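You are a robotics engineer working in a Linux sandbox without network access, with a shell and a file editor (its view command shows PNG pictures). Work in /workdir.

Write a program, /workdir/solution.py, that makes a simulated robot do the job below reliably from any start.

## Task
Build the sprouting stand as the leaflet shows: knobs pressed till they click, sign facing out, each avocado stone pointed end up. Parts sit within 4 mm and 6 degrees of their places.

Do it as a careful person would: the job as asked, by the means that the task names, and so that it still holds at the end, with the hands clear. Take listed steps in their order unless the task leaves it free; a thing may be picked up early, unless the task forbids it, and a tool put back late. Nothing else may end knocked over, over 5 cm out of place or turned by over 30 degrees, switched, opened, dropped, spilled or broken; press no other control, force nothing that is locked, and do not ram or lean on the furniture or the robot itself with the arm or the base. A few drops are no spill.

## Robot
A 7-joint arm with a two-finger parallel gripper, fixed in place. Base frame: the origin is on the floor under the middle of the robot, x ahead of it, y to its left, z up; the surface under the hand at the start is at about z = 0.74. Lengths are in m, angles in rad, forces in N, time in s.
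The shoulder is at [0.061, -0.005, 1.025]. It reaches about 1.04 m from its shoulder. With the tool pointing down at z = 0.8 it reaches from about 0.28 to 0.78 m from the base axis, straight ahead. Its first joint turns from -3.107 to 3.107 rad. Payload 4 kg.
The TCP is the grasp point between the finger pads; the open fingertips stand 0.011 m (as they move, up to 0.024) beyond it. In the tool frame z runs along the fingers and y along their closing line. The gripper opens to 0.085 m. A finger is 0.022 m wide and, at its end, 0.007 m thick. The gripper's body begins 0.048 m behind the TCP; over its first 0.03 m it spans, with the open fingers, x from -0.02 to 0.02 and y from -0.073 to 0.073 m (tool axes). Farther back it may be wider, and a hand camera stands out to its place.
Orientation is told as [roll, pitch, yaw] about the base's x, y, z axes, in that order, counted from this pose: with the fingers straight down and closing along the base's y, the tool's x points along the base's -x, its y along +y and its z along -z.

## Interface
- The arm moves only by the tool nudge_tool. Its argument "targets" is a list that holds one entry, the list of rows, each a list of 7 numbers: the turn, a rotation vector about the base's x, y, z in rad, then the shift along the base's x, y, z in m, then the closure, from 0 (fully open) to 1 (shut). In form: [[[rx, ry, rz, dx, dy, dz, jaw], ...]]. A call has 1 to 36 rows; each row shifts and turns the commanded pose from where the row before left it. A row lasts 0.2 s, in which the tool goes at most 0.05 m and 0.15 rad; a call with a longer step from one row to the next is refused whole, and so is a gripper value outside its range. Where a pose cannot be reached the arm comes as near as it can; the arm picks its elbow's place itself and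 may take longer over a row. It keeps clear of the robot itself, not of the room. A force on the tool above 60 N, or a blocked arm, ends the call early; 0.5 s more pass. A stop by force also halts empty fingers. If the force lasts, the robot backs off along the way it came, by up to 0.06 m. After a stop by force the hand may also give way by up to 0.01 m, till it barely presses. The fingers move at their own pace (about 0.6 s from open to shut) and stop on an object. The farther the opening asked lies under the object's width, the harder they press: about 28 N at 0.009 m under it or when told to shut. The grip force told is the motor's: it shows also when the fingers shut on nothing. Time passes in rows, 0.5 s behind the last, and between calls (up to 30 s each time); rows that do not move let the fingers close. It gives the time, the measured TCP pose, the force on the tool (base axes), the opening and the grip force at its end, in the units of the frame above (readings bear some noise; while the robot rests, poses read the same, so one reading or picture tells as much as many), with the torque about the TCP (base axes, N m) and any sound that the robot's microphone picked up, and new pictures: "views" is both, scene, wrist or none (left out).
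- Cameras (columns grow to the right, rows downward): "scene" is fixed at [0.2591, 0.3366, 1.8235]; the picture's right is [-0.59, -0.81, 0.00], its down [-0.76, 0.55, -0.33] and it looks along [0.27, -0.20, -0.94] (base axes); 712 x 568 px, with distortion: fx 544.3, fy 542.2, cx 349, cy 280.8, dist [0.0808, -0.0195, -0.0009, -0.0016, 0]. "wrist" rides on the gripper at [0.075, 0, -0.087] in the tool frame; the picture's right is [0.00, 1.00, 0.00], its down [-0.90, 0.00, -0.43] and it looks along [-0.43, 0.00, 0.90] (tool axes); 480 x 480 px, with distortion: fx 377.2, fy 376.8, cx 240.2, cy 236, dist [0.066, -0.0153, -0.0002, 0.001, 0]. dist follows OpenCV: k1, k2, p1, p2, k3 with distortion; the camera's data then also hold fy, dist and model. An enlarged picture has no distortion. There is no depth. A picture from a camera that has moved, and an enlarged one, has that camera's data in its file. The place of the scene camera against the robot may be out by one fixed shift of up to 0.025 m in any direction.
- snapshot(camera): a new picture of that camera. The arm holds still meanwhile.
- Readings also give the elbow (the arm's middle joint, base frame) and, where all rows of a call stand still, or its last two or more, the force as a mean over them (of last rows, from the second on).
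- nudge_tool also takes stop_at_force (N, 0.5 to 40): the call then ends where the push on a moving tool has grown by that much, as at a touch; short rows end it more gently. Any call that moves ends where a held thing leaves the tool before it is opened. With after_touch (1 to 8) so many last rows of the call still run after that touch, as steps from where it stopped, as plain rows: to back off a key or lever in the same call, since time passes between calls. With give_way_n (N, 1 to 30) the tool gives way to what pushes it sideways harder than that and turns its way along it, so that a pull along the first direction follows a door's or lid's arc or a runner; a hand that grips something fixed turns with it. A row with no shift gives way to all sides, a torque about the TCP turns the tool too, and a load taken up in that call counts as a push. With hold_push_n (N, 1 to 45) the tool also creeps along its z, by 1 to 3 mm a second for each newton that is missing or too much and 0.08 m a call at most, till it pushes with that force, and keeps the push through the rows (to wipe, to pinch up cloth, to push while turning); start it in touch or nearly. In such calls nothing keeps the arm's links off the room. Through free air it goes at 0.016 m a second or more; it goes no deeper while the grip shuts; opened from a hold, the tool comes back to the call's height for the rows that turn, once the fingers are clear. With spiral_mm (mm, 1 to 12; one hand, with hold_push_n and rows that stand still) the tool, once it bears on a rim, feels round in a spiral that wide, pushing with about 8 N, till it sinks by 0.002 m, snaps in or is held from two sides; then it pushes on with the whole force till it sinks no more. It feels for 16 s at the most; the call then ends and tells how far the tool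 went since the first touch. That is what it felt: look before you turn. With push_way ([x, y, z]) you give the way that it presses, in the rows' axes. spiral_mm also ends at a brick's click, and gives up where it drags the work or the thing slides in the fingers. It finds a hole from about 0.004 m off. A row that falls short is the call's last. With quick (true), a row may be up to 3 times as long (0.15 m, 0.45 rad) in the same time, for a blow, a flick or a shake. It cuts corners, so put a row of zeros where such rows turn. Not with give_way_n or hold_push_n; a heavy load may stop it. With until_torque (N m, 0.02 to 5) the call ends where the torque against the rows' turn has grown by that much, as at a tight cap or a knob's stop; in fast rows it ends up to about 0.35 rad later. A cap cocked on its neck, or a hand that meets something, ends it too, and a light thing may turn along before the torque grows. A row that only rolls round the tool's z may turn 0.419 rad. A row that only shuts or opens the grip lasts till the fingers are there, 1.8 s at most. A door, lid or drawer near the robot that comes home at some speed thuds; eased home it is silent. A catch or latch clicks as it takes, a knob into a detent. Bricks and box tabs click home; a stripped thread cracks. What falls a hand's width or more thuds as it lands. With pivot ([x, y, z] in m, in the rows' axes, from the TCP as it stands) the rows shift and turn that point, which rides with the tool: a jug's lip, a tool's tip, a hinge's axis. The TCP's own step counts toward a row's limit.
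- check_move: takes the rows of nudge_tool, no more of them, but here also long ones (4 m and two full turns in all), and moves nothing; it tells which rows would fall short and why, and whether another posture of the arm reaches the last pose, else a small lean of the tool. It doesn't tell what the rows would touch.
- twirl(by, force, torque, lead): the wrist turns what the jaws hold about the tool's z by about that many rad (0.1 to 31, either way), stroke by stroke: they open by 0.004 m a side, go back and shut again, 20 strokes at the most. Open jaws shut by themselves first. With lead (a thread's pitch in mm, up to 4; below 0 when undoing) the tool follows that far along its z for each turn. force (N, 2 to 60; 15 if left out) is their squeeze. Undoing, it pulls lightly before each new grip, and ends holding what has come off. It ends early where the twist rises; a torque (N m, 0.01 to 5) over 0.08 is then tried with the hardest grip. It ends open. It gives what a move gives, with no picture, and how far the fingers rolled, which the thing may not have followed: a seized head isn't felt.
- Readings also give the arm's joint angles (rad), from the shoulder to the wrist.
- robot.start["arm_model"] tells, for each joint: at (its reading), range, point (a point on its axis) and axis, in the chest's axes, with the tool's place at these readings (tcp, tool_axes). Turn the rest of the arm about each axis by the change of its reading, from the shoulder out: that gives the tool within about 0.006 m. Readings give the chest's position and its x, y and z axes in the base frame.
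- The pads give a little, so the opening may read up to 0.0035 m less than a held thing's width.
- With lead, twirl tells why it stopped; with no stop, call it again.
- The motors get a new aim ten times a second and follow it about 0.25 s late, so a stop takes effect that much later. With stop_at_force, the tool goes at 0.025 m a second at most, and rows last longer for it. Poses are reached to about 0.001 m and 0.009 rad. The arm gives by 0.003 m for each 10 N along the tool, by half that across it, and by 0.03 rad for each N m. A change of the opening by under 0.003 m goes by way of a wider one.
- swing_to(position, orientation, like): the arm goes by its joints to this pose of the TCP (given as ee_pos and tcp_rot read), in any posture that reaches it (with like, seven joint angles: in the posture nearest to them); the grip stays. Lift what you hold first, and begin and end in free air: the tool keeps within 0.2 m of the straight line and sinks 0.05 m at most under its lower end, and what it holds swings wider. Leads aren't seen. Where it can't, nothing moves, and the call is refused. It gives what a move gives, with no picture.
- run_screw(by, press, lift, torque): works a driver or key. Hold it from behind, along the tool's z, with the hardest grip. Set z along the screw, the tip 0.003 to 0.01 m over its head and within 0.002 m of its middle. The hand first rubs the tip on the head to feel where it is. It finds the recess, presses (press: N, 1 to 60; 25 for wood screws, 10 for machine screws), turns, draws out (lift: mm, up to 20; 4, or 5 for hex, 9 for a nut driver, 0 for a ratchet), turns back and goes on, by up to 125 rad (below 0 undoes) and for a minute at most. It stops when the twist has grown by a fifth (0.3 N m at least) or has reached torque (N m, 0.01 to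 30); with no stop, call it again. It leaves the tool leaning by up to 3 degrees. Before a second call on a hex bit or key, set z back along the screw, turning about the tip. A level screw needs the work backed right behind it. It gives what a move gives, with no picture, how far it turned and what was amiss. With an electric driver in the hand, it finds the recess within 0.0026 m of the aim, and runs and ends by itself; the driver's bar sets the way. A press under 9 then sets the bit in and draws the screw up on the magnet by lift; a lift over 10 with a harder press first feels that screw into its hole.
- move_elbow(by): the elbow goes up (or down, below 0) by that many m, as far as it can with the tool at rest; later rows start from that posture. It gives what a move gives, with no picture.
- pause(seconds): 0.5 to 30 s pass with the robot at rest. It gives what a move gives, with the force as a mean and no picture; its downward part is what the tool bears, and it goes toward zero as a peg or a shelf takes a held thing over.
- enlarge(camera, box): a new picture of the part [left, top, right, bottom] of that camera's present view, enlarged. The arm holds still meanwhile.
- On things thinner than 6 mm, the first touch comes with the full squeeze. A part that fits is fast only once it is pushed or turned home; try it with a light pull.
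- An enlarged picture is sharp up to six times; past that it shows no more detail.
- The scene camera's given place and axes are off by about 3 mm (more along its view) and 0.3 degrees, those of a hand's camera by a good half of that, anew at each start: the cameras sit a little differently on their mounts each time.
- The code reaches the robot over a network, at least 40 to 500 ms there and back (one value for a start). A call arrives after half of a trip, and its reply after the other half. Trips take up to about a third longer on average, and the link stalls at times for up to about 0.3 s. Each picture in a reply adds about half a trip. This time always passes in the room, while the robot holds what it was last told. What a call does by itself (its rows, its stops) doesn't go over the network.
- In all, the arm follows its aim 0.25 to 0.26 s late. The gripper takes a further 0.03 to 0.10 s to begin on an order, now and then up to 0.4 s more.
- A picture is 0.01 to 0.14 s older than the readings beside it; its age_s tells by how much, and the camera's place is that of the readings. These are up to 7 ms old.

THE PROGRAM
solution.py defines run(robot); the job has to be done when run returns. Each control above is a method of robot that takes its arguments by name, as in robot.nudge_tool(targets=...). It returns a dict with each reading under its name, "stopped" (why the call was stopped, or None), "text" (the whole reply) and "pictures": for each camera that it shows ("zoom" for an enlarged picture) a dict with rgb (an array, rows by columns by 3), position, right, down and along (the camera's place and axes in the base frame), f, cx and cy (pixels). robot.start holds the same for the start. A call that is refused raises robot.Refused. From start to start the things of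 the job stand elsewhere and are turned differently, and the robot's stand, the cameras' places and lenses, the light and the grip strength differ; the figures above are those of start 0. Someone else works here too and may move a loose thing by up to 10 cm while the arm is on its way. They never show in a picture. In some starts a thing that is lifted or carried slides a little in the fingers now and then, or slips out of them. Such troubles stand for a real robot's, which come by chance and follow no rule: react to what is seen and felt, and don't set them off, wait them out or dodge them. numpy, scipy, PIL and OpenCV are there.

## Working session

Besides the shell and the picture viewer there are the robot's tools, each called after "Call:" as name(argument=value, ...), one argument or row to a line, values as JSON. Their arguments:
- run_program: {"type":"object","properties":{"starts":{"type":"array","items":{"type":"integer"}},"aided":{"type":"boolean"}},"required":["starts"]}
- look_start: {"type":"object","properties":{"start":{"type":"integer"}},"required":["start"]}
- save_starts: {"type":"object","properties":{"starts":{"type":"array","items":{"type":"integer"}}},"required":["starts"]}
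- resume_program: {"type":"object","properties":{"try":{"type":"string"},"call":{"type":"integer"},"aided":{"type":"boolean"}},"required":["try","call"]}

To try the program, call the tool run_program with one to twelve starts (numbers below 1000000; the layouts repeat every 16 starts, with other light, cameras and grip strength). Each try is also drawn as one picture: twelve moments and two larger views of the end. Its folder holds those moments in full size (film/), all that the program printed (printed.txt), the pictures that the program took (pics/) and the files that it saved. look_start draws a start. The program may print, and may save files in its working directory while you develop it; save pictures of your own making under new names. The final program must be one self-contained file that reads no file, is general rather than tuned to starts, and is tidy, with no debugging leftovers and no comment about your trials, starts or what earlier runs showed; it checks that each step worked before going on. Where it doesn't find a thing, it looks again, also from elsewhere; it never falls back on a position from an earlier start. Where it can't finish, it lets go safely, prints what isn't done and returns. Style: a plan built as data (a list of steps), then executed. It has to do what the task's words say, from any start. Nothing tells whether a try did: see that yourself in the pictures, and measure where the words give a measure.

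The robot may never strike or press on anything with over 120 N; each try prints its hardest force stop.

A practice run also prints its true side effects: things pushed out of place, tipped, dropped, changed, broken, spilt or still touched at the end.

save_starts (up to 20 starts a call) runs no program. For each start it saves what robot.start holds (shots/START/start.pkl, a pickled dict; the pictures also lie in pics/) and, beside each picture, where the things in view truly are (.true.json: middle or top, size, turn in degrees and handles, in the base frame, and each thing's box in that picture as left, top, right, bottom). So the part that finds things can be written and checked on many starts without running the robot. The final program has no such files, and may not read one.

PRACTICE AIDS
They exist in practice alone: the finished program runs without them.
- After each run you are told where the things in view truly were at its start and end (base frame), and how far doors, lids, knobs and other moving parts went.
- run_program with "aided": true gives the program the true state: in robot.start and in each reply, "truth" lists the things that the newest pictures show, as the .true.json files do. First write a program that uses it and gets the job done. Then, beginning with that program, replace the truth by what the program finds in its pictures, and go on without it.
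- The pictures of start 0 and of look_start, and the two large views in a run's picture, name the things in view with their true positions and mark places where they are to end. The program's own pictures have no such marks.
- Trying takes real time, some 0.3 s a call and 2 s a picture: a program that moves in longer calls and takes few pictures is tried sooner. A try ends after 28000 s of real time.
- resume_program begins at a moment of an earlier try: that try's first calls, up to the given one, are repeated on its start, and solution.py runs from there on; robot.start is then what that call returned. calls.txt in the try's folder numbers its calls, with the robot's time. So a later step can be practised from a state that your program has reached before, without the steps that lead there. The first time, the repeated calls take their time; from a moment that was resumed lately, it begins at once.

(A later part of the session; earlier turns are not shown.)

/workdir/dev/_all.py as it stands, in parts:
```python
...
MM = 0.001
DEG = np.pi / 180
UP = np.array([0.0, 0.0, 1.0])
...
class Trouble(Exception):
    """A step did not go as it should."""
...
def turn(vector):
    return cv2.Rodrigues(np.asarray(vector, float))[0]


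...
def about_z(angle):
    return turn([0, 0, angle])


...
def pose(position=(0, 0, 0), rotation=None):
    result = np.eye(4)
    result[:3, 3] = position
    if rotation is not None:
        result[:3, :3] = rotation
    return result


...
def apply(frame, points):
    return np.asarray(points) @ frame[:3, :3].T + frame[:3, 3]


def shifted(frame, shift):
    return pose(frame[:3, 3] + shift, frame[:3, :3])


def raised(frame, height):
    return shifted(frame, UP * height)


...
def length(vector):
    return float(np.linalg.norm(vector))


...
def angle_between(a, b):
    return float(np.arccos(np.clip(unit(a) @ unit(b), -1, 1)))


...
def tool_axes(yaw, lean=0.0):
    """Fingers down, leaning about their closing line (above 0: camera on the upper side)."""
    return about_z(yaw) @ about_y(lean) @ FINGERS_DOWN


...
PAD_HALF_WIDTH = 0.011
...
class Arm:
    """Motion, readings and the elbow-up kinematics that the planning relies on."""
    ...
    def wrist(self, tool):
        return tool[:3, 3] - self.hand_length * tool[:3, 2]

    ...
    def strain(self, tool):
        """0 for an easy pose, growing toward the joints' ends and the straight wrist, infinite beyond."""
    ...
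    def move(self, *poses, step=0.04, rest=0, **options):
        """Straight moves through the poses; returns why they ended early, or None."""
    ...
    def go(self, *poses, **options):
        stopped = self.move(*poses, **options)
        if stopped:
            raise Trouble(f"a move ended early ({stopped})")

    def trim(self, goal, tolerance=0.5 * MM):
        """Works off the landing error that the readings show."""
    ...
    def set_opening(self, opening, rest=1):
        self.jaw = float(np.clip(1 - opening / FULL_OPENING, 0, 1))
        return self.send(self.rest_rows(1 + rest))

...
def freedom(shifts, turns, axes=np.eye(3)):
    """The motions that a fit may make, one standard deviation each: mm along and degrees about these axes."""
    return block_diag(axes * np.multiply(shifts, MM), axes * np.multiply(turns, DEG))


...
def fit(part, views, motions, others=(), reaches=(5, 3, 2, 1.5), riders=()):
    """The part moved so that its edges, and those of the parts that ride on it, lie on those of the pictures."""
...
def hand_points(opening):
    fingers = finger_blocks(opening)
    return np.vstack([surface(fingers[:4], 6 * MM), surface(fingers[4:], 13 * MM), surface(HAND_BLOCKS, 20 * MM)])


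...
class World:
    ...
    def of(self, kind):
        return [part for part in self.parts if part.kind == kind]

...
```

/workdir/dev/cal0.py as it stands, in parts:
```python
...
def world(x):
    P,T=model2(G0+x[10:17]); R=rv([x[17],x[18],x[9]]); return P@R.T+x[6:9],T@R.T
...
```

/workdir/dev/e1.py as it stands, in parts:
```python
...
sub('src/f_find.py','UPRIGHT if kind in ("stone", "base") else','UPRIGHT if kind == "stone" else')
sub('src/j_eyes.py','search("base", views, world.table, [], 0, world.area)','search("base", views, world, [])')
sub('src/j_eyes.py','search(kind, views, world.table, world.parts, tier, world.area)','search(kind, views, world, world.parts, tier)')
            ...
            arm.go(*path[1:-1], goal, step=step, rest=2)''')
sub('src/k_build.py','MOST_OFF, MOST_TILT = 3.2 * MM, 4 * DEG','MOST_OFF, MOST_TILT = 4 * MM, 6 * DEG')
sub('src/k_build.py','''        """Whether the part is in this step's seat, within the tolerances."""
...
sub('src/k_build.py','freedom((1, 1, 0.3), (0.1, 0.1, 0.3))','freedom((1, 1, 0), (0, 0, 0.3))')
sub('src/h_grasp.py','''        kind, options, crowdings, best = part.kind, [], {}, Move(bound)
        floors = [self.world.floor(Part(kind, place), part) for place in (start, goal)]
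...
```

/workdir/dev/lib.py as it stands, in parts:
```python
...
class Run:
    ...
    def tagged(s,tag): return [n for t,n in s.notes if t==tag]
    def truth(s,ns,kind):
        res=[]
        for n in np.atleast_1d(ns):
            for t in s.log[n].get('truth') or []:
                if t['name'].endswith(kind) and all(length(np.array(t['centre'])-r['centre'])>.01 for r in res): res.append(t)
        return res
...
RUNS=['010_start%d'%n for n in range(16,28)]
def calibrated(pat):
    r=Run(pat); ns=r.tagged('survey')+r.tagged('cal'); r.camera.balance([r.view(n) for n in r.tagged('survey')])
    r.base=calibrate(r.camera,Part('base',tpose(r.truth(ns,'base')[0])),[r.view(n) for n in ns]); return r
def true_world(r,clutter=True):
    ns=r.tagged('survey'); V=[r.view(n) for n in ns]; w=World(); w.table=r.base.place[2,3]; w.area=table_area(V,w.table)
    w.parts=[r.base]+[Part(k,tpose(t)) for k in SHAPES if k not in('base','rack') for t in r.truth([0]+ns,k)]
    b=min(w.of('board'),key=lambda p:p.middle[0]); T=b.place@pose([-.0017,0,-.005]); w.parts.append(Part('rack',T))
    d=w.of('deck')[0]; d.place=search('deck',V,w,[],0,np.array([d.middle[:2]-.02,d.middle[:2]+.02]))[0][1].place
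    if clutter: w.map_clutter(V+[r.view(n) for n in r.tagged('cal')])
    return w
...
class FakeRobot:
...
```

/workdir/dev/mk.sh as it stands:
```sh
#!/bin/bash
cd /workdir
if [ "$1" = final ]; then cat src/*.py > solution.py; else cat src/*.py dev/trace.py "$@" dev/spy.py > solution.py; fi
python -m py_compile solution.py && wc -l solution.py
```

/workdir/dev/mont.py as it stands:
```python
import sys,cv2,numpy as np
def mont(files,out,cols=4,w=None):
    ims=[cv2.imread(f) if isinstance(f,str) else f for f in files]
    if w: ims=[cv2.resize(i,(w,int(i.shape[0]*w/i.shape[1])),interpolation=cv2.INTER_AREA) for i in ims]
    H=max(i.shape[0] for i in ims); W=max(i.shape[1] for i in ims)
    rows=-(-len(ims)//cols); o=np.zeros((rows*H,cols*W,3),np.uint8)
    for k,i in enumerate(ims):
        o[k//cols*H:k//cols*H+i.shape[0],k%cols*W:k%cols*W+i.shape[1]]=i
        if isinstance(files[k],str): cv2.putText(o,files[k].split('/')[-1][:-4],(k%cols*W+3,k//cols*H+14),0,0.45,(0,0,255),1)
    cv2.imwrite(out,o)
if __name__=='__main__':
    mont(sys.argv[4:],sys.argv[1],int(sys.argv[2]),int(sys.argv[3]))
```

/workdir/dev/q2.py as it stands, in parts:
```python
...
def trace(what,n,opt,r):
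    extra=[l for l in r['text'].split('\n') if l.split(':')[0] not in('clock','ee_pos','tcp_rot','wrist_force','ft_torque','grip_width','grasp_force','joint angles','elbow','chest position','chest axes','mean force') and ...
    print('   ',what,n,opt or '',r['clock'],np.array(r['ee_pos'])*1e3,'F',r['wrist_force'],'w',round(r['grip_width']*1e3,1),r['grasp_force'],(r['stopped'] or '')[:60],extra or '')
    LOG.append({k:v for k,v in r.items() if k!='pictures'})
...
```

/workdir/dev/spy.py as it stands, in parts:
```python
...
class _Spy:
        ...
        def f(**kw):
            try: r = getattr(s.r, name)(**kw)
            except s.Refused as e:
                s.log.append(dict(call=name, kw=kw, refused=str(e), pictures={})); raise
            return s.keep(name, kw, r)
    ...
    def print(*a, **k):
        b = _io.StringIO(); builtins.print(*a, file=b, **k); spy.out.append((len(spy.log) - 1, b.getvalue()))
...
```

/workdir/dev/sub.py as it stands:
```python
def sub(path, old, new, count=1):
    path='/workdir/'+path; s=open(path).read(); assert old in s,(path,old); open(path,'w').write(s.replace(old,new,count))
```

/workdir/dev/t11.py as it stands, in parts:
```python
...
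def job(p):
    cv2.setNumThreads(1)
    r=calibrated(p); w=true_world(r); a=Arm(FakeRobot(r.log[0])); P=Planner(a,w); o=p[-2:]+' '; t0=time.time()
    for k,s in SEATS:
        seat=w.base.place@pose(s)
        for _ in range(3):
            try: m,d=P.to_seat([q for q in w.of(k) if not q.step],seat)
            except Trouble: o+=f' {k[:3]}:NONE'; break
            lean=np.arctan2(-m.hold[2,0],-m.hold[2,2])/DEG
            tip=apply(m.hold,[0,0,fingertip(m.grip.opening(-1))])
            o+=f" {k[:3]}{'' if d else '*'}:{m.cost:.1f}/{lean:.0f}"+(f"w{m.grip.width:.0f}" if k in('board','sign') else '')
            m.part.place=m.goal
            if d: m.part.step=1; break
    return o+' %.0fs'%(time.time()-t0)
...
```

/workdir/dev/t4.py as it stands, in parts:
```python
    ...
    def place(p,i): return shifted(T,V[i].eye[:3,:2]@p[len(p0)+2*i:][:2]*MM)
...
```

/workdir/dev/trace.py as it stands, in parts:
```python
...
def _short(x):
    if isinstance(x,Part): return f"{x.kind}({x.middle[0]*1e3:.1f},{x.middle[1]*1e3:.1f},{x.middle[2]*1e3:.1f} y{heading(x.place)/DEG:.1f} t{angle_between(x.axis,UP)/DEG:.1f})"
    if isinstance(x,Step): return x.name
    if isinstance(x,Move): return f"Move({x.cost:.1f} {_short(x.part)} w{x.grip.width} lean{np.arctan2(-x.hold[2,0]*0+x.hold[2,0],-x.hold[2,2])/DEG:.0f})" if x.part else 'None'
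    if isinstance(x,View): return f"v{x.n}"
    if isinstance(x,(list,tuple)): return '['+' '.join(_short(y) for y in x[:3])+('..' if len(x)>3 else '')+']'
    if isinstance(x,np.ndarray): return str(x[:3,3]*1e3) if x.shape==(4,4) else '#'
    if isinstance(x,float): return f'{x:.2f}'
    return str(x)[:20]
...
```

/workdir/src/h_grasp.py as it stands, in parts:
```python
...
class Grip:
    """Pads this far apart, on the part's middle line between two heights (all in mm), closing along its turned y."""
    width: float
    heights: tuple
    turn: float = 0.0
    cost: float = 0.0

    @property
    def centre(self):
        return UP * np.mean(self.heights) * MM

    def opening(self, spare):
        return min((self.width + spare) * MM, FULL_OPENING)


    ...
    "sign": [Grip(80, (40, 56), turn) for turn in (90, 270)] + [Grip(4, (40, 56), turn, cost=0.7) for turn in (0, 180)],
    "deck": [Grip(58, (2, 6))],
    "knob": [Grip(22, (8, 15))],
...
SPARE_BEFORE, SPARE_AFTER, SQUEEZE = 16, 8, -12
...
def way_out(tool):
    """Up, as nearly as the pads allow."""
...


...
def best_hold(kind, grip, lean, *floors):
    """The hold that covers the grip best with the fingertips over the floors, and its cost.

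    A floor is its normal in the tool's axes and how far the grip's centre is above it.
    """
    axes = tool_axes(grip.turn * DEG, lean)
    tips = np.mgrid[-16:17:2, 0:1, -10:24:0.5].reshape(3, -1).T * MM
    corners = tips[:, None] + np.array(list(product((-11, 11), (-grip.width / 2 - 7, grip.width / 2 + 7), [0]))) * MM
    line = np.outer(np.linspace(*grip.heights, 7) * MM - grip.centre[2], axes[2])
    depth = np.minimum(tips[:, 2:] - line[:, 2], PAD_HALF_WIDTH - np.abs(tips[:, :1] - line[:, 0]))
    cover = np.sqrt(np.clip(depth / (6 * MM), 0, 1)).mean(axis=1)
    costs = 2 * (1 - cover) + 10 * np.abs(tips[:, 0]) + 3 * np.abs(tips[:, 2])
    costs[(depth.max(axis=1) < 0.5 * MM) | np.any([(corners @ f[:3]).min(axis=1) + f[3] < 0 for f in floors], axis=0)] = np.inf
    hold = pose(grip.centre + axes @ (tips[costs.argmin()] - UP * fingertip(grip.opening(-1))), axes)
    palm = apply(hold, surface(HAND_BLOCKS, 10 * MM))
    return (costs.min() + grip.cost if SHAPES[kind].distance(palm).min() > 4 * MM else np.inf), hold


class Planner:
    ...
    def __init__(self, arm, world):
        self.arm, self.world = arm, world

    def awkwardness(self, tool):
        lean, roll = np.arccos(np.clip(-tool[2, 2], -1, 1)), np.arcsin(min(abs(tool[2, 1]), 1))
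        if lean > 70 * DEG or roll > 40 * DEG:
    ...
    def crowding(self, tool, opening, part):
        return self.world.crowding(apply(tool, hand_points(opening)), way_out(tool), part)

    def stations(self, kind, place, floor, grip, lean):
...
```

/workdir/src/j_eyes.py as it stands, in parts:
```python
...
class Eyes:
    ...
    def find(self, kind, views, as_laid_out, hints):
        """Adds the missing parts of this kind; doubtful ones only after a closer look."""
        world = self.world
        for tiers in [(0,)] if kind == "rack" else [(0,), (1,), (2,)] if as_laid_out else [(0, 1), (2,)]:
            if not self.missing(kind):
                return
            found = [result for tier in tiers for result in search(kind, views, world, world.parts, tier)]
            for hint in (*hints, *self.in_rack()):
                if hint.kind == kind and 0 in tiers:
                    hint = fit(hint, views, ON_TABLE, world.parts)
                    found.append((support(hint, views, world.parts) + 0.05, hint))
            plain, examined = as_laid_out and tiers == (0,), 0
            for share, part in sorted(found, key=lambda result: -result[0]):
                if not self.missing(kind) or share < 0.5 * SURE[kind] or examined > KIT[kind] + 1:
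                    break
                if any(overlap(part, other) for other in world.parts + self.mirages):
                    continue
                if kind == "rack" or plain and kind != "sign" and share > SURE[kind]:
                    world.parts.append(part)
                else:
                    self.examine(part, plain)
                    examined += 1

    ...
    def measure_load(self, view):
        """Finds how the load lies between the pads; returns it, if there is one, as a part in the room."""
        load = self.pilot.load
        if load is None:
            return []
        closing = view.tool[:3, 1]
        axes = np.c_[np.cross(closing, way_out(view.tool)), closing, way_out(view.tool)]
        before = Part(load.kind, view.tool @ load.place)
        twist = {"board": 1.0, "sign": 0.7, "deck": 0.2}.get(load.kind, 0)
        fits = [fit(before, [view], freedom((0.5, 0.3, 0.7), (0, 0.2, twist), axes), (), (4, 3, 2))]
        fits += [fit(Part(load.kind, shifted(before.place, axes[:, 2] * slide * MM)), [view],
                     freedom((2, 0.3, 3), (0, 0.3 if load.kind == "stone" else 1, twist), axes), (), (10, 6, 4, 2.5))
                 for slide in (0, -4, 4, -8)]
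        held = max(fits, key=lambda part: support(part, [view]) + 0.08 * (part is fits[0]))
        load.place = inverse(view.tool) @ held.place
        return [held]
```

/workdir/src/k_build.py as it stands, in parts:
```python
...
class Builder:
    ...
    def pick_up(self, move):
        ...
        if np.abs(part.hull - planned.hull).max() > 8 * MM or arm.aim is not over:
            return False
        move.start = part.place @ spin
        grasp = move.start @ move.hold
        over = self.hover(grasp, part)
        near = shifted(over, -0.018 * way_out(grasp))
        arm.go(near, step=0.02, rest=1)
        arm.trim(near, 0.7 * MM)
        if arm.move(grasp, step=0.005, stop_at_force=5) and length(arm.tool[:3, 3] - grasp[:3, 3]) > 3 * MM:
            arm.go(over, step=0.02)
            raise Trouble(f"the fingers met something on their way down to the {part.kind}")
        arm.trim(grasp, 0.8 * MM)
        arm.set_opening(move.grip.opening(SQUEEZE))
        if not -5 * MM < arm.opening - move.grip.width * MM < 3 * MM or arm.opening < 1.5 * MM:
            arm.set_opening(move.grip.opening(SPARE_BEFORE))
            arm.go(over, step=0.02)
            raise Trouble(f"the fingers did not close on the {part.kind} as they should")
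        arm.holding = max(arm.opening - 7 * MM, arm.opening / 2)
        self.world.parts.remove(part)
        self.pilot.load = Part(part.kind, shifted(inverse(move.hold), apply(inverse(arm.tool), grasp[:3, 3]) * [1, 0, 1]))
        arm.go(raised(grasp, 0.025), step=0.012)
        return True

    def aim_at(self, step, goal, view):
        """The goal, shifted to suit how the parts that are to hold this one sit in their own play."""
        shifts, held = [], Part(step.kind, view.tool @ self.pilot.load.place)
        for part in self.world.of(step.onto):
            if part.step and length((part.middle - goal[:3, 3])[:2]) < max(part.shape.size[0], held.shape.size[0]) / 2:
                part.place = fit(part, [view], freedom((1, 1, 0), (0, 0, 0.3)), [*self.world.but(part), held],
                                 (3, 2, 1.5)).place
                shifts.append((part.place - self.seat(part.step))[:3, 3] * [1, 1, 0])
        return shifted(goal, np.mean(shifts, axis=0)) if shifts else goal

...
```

View /workdir/dev/o.png

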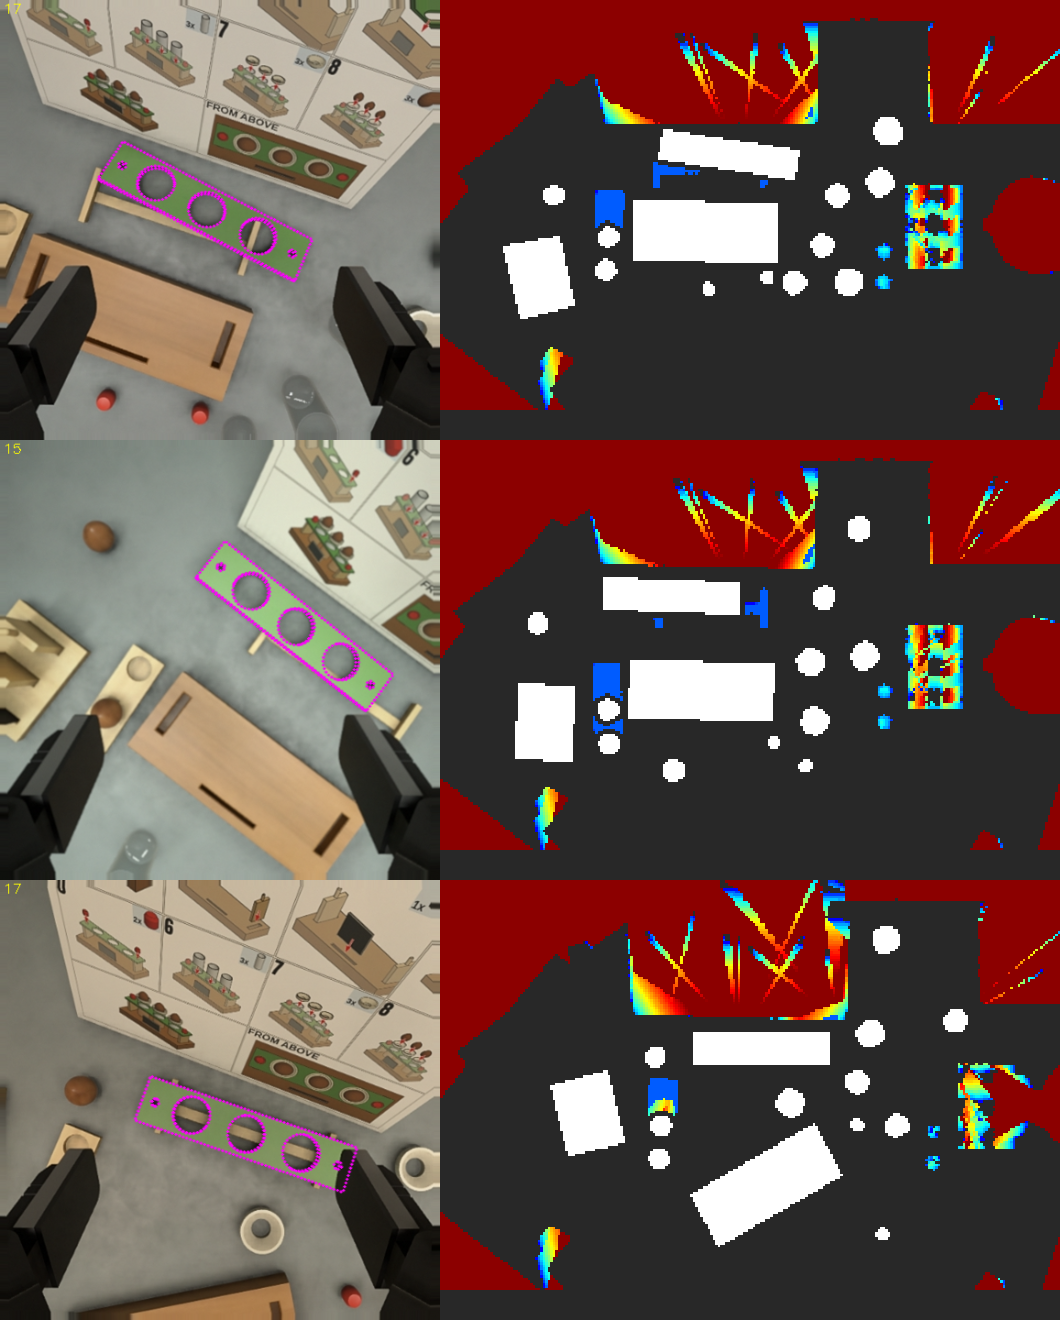

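```bash
cd /workdir/dev; export OMP_NUM_THREADS=1 OPENBLAS_NUM_THREADS=1; cat > t13.py <<'E'
from lib import *
for p in RUNS:
    r=calibrated(p); w=true_world(r,False); a=Arm(FakeRobot(r.log[0]))
    d=w.of('deck')[0]; t=r.truth(r.tagged('survey'),'deck')[0]
    T=d.place@pose([0,0,.012],tool_axes(0)); T2=d.place@pose([0,0,.012],tool_axes(np.pi))
    print(p[-2:],d.middle*1e3,d.axis,'tilt %.1f'%(angle_between(d.axis,UP)/DEG),'truth',np.array(t['centre'])*1e3,t['tilt'],'base z %.1f'%(w.table*1e3),'reach %.3f of %.3f'%(length(a.wrist(T)-a.shoulder),a.upper_arm+a.forearm),a.strain(T),a.strain(raised(T,.08)))
E
python t13.py
```

```text
16 [611.67 192.42 751.43] [-0.25 -0.02  0.97] tilt 14.5 truth [611. 192. 751.] 14 base z 739.5 reach 0.510 of 0.735 0.1730232374472547 0.0
17 [735.16 127.33 757.33] [-0.01  0.    1.  ] tilt 0.4 truth [735. 127. 758.] 0 base z 739.6 reach 0.684 of 0.735 0.0 0.0
18 [676.89 287.08 757.03] [ 0.06 -0.    1.  ] tilt 3.3 truth [677. 287. 758.] 0 base z 739.2 reach 0.695 of 0.735 0.0014728419363262278 0.00191362464628046
19 [701.15 108.91 757.66] [ 0.03 -0.02  1.  ] tilt 1.9 truth [701. 108. 758.] 0 base z 739.0 reach 0.662 of 0.735 0.0 0.0
20 [684.55 175.26 758.92] [0.04 0.   1.  ] tilt 2.0 truth [685. 175. 758.] 0 base z 739.4 reach 0.662 of 0.735 0.0 0.0
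21 [694.69 192.32 757.31] [ 0.03 -0.    1.  ] tilt 1.5 truth [694. 192. 758.] 0 base z 738.9 reach 0.674 of 0.735 0.0 0.0
22 [684.94 156.29 758.2 ] [-0. -0.  1.] tilt 0.3 truth [685. 156. 758.] 0 base z 739.6 reach 0.647 of 0.735 0.0 0.0
23 [709.26 354.61 755.62] [ 0.03 -0.06  1.  ] tilt 3.8 truth [709. 354. 757.] 3 base z 739.3 reach 0.745 of 0.735 inf inf
24 [713.61 239.35 753.37] [ 0.28 -0.04  0.96] tilt 16.4 truth [714. 239. 752.] 16 base z 739.6 reach 0.775 of 0.735 inf inf
25 [705.13 175.57 757.3 ] [-0.07  0.05  1.  ] tilt 5.0 truth [706. 176. 757.] 12 base z 739.2 reach 0.656 of 0.735 0.0 0.0
26 [673.74 235.69 758.49] [0.06 0.   1.  ] tilt 3.4 truth [674. 236. 758.] 0 base z 739.5 reach 0.681 of 0.735 0.0 0.0
27 [680.   240.48 757.37] [-0. -0.  1.] tilt 0.1 truth [680. 241. 758.] 0 base z 739.0 reach 0.668 of 0.735 0.0 0.0
```

```bash
cd /workdir/dev; cat > e2.py <<'E'
from sub import sub
sub('src/h_grasp.py','''    """Pads this far apart, on the part's middle line between two heights (all in mm), closing along its turned y."""
    width: float
    heights: tuple
    turn: float = 0.0
    cost: float = 0.0

    @property
    def centre(self):
        return UP * np.mean(self.heights) * MM
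''','''    """Pads this far apart, between two heights at this x of the part (all in mm), closing along its y as turned
    about its z and rolled about its x (degrees)."""
    width: float
    heights: tuple
    turn: float = 0.0
    roll: float = 0.0
    x: float = 0.0
    cost: float = 0.0

    @property
    def centre(self):
        return np.array([self.x, 0, np.mean(self.heights)]) * MM

    def axes(self, lean):
        return turn([self.roll * DEG, 0, 0]) @ tool_axes(self.turn * DEG, lean)

    def contacts(self):
        """For each pad, the line that it should cover, from the grip's centre."""
        lines = [[(0, side * self.width / 2, z - np.mean(self.heights)) for z in np.linspace(*self.heights, 7)]
                 for side in (-1, 1)]
        return np.array(lines) @ about_z(self.turn * DEG).T * MM
''')
sub('src/h_grasp.py','''    "deck": [Grip(58, (2, 6))],''','''    "deck": [Grip(58, (2, 6), roll=roll, x=x, cost=(roll / 18) ** 2 + (x / 60) ** 2)
             for roll in (0, -8, 8, -16, 16) for x in (0, -36, 36, -72, 72)],''')
sub('src/h_grasp.py','''    axes = tool_axes(grip.turn * DEG, lean)
    tips =''','''    axes = grip.axes(lean)
    tips =''')
sub('src/h_grasp.py','''    line = np.outer(np.linspace(*grip.heights, 7) * MM - grip.centre[2], axes[2])
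    depth = np.minimum(tips[:, 2:] - line[:, 2], PAD_HALF_WIDTH - np.abs(tips[:, :1] - line[:, 0]))
    cover = np.sqrt(np.clip(depth / (6 * MM), 0, 1)).mean(axis=1)
    costs = 2 * (1 - cover) + 10 * np.abs(tips[:, 0]) + 3 * np.abs(tips[:, 2])
    costs[(depth.max(axis=1) < 0.5 * MM) | np.any([(corners @ f[:3]).min(axis=1) + f[3] < 0 for f in floors], axis=0)] = np.inf
''','''    inward = tips[:, None, None] - grip.contacts() @ axes
    depth = np.minimum(inward[..., 2], PAD_HALF_WIDTH - np.abs(inward[..., 0]))
    cover = np.sqrt(np.clip(depth / (6 * MM), 0, 1)).mean(axis=2).min(axis=1)
    costs = 2 * (1 - cover) + 10 * np.abs(tips[:, 0]) + 3 * np.abs(tips[:, 2])
    costs[depth.max(axis=2).min(axis=1) < 0.5 * MM] = np.inf
    for floor in floors:
        costs[(corners @ floor[:3]).min(axis=1) + floor[3] < 0] = np.inf
''')
sub('src/h_grasp.py','''        axes = tool_axes(grip.turn * DEG, lean)
        rough''','''        axes = grip.axes(lean)
        rough''')
sub('src/h_grasp.py','''        self.arm, self.world = arm, world

    def awk''','''        self.arm, self.world = arm, world
        self.failed_grasps = []

    def awk''')
sub('src/h_grasp.py','''        return self.world.crowding(apply(tool, hand_points(opening)), way_out(tool), part)
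''','''        """The cost of what is near the hand at this pose, or seems to be because a grasp like it has failed."""
        pads = apply(tool, [[0, -opening / 2, 0], [0, opening / 2, 0], [0, 0, -0.04]])
        apart = [min(np.abs(old - pads).max(), np.abs(old - pads[[1, 0, 2]]).max()) for old in self.failed_grasps]
        return (self.world.crowding(apply(tool, hand_points(opening)), way_out(tool), part)
                + 2 * np.exp(-(np.array(apart) / 0.015) ** 2).sum())
''')
sub('src/h_grasp.py','''        pads = apply(tool, [[0, -opening / 2, 0], [0, opening / 2, 0], [0, 0, -0.04]])
        apart = [min(np.abs(old - pads).max(), np.abs(old - pads[[1, 0, 2]]).max()) for old in self.failed_grasps]
''','''        marks = np.array([[0, -0.03, 0], [0, 0.03, 0], [0, 0, -0.04]])
        apart = [min(np.abs(apply(old, marks * [1, side, 1]) - apply(tool, marks)).max() for side in (-1, 1))
                 for old in self.failed_grasps]
''')
sub('src/k_build.py','''        if arm.move(grasp, step=0.005, stop_at_force=5) and length(arm.tool[:3, 3] - grasp[:3, 3]) > 3 * MM:
            arm.go(over, step=0.02)
            raise Trouble(f"the fingers met something on their way down to the {part.kind}")
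        arm.trim(grasp, 0.8 * MM)
        arm.set_opening(move.grip.opening(SQUEEZE))
        if not -5 * MM < arm.opening - move.grip.width * MM < 3 * MM or arm.opening < 1.5 * MM:
            arm.set_opening(move.grip.opening(SPARE_BEFORE))
            arm.go(over, step=0.02)
            raise Trouble(f"the fingers did not close on the {part.kind} as they should")
        arm.holding = max(arm.opening - 7 * MM, arm.opening / 2)
        self.world.parts.remove(part)
''','''        self.world.parts.remove(part)
        if not self.close_on(grasp, move.grip):
            self.planner.failed_grasps.append(grasp)
            arm.set_opening(move.grip.opening(SPARE_BEFORE))
            arm.go(over, step=0.02)
            raise Trouble(f"the fingers did not get hold of the {part.kind}")
        arm.holding = max(arm.opening - 7 * MM, arm.opening / 2)
''')
sub('src/k_build.py','''    def aim_at(self''','''    def close_on(self, grasp, grip):
        """Feels its way down to the grasp and squeezes; returns whether the fingers hold something of the grip's width."""
        arm = self.arm
        if not arm.move(grasp, step=0.005, stop_at_force=5):
            arm.trim(grasp, 0.8 * MM)
        elif length(arm.tool[:3, 3] - grasp[:3, 3]) > 3 * MM:
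            return False
        else:
            arm.go(shifted(arm.tool, 0.7 * MM * way_out(grasp)))
        arm.set_opening(grip.opening(SQUEEZE))
        return max(grip.width - 5, 1.5) < arm.opening / MM < grip.width + 3

    def aim_at(self''')
sub('src/j_eyes.py','''plain and kind != "sign" and share''','''plain and kind not in ("sign", "deck") and share''')
sub('src/j_eyes.py','''        twist = {"board": 1.0, "sign": 0.7, "deck": 0.2}.get(load.kind, 0)
        fits = [fit(before, [view], freedom((0.5, 0.3, 0.7), (0, 0.2, twist), axes), (), (4, 3, 2))]
''','''        roll, twist = {"board": (0, 1.0), "sign": (0, 0.7), "deck": (1.5, 0.2)}.get(load.kind, (0, 0))
        fits = [fit(before, [view], freedom((0.5, 0.3, 0.7), (roll, 0.2, twist), axes), (), (4, 3, 2))]
''')
sub('src/j_eyes.py','(0, 0.3 if load.kind == "stone" else 1, twist)','(roll, 0.3 if load.kind == "stone" else 1, twist)')
sub('dev/t11.py','''+(f"w{m.grip.width:.0f}" if k in('board','sign') else '')''','''+(f"w{m.grip.width:.0f}" if k in('board','sign') else f"r{m.grip.roll}x{m.grip.x}" if k=='deck' else '')''')
sub('dev/trace.py','''w{x.grip.width} lean{np.arctan2(-x.hold[2,0]*0+x.hold[2,0],-x.hold[2,2])/DEG:.0f})"''','''w{x.grip.width} lean{np.arctan2(x.hold[2,0],-x.hold[2,2])/DEG:.0f}{f'r{x.grip.roll}x{x.grip.x}' if x.grip.roll or x.grip.x else ''})"''')
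E
python e2.py; export OMP_NUM_THREADS=1 OPENBLAS_NUM_THREADS=1; python t11.py 2>&1 | tail -12 | sed 's/kno.*sto/sto/' | cut -c1-260; ./mk.sh
```

```text
16  boa:0.4/-10w56 boa:0.8/20w56 sig:0.2/-0w80 dec:1.6/-0r8x0 sto:2.3/-10 15s
17  boa:0.7/10w56 boa:0.6/-0w10 sig:0.0/-0w80 dec:0.6/-0r0x0 sto:3.2/-0 25s
18  boa:1.5/-10w10 boa:0.8/-10w10 sig:1.0/-10w4 dec:0.7/-0r8x0 sto:3.0/-32 18s
19  boa:0.4/10w56 boa:0.7/20w56 sig:0.0/-0w80 dec:1.9/5r-8x-36 sto:2.7/-26 15s
20  boa:0.3/-10w56 boa:0.6/-15w56 sig:0.1/-0w80 dec:2.7/-0r-8x0 sto:2.8/-0 16s
21  boa:1.0/26w56 boa:0.9/-15w10 sig:0.6/15w80 dec:2.7/5r-8x0 sto:2.4/-20 16s
22  boa:0.2/5w56 boa:0.1/-5w56 sig:0.1/-0w80 dec:1.1/-0r-8x0 sto:2.2/-10 16s
23  boa:0.4/-15w56 boa:0.8/20w56 sig:0.2/-5w80 dec:3.7/5r-8x0 sto:3.0/-32 31s
24  boa:0.4/-15w56 boa:0.9/-26w56 sig:0.1/-5w80 dec:5.3/-0r16x72 sto:2.7/-26 26s
25  boa:0.3/-10w56 boa:0.9/20w56 sig:0.1/-0w80 dec:1.6/-0r0x-36 sto:2.4/-20 15s
26  boa:0.3/10w56 boa:0.5/-15w56 sig:0.0/-0w80 dec:0.1/-0r0x0 sto:2.7/-26 16s
27  boa:0.2/-5w56 boa:0.6/-15w56 sig:0.0/-0w80 dec:1.2/5r8x0 sto:4.6/-0 28s
1777 solution.py
```

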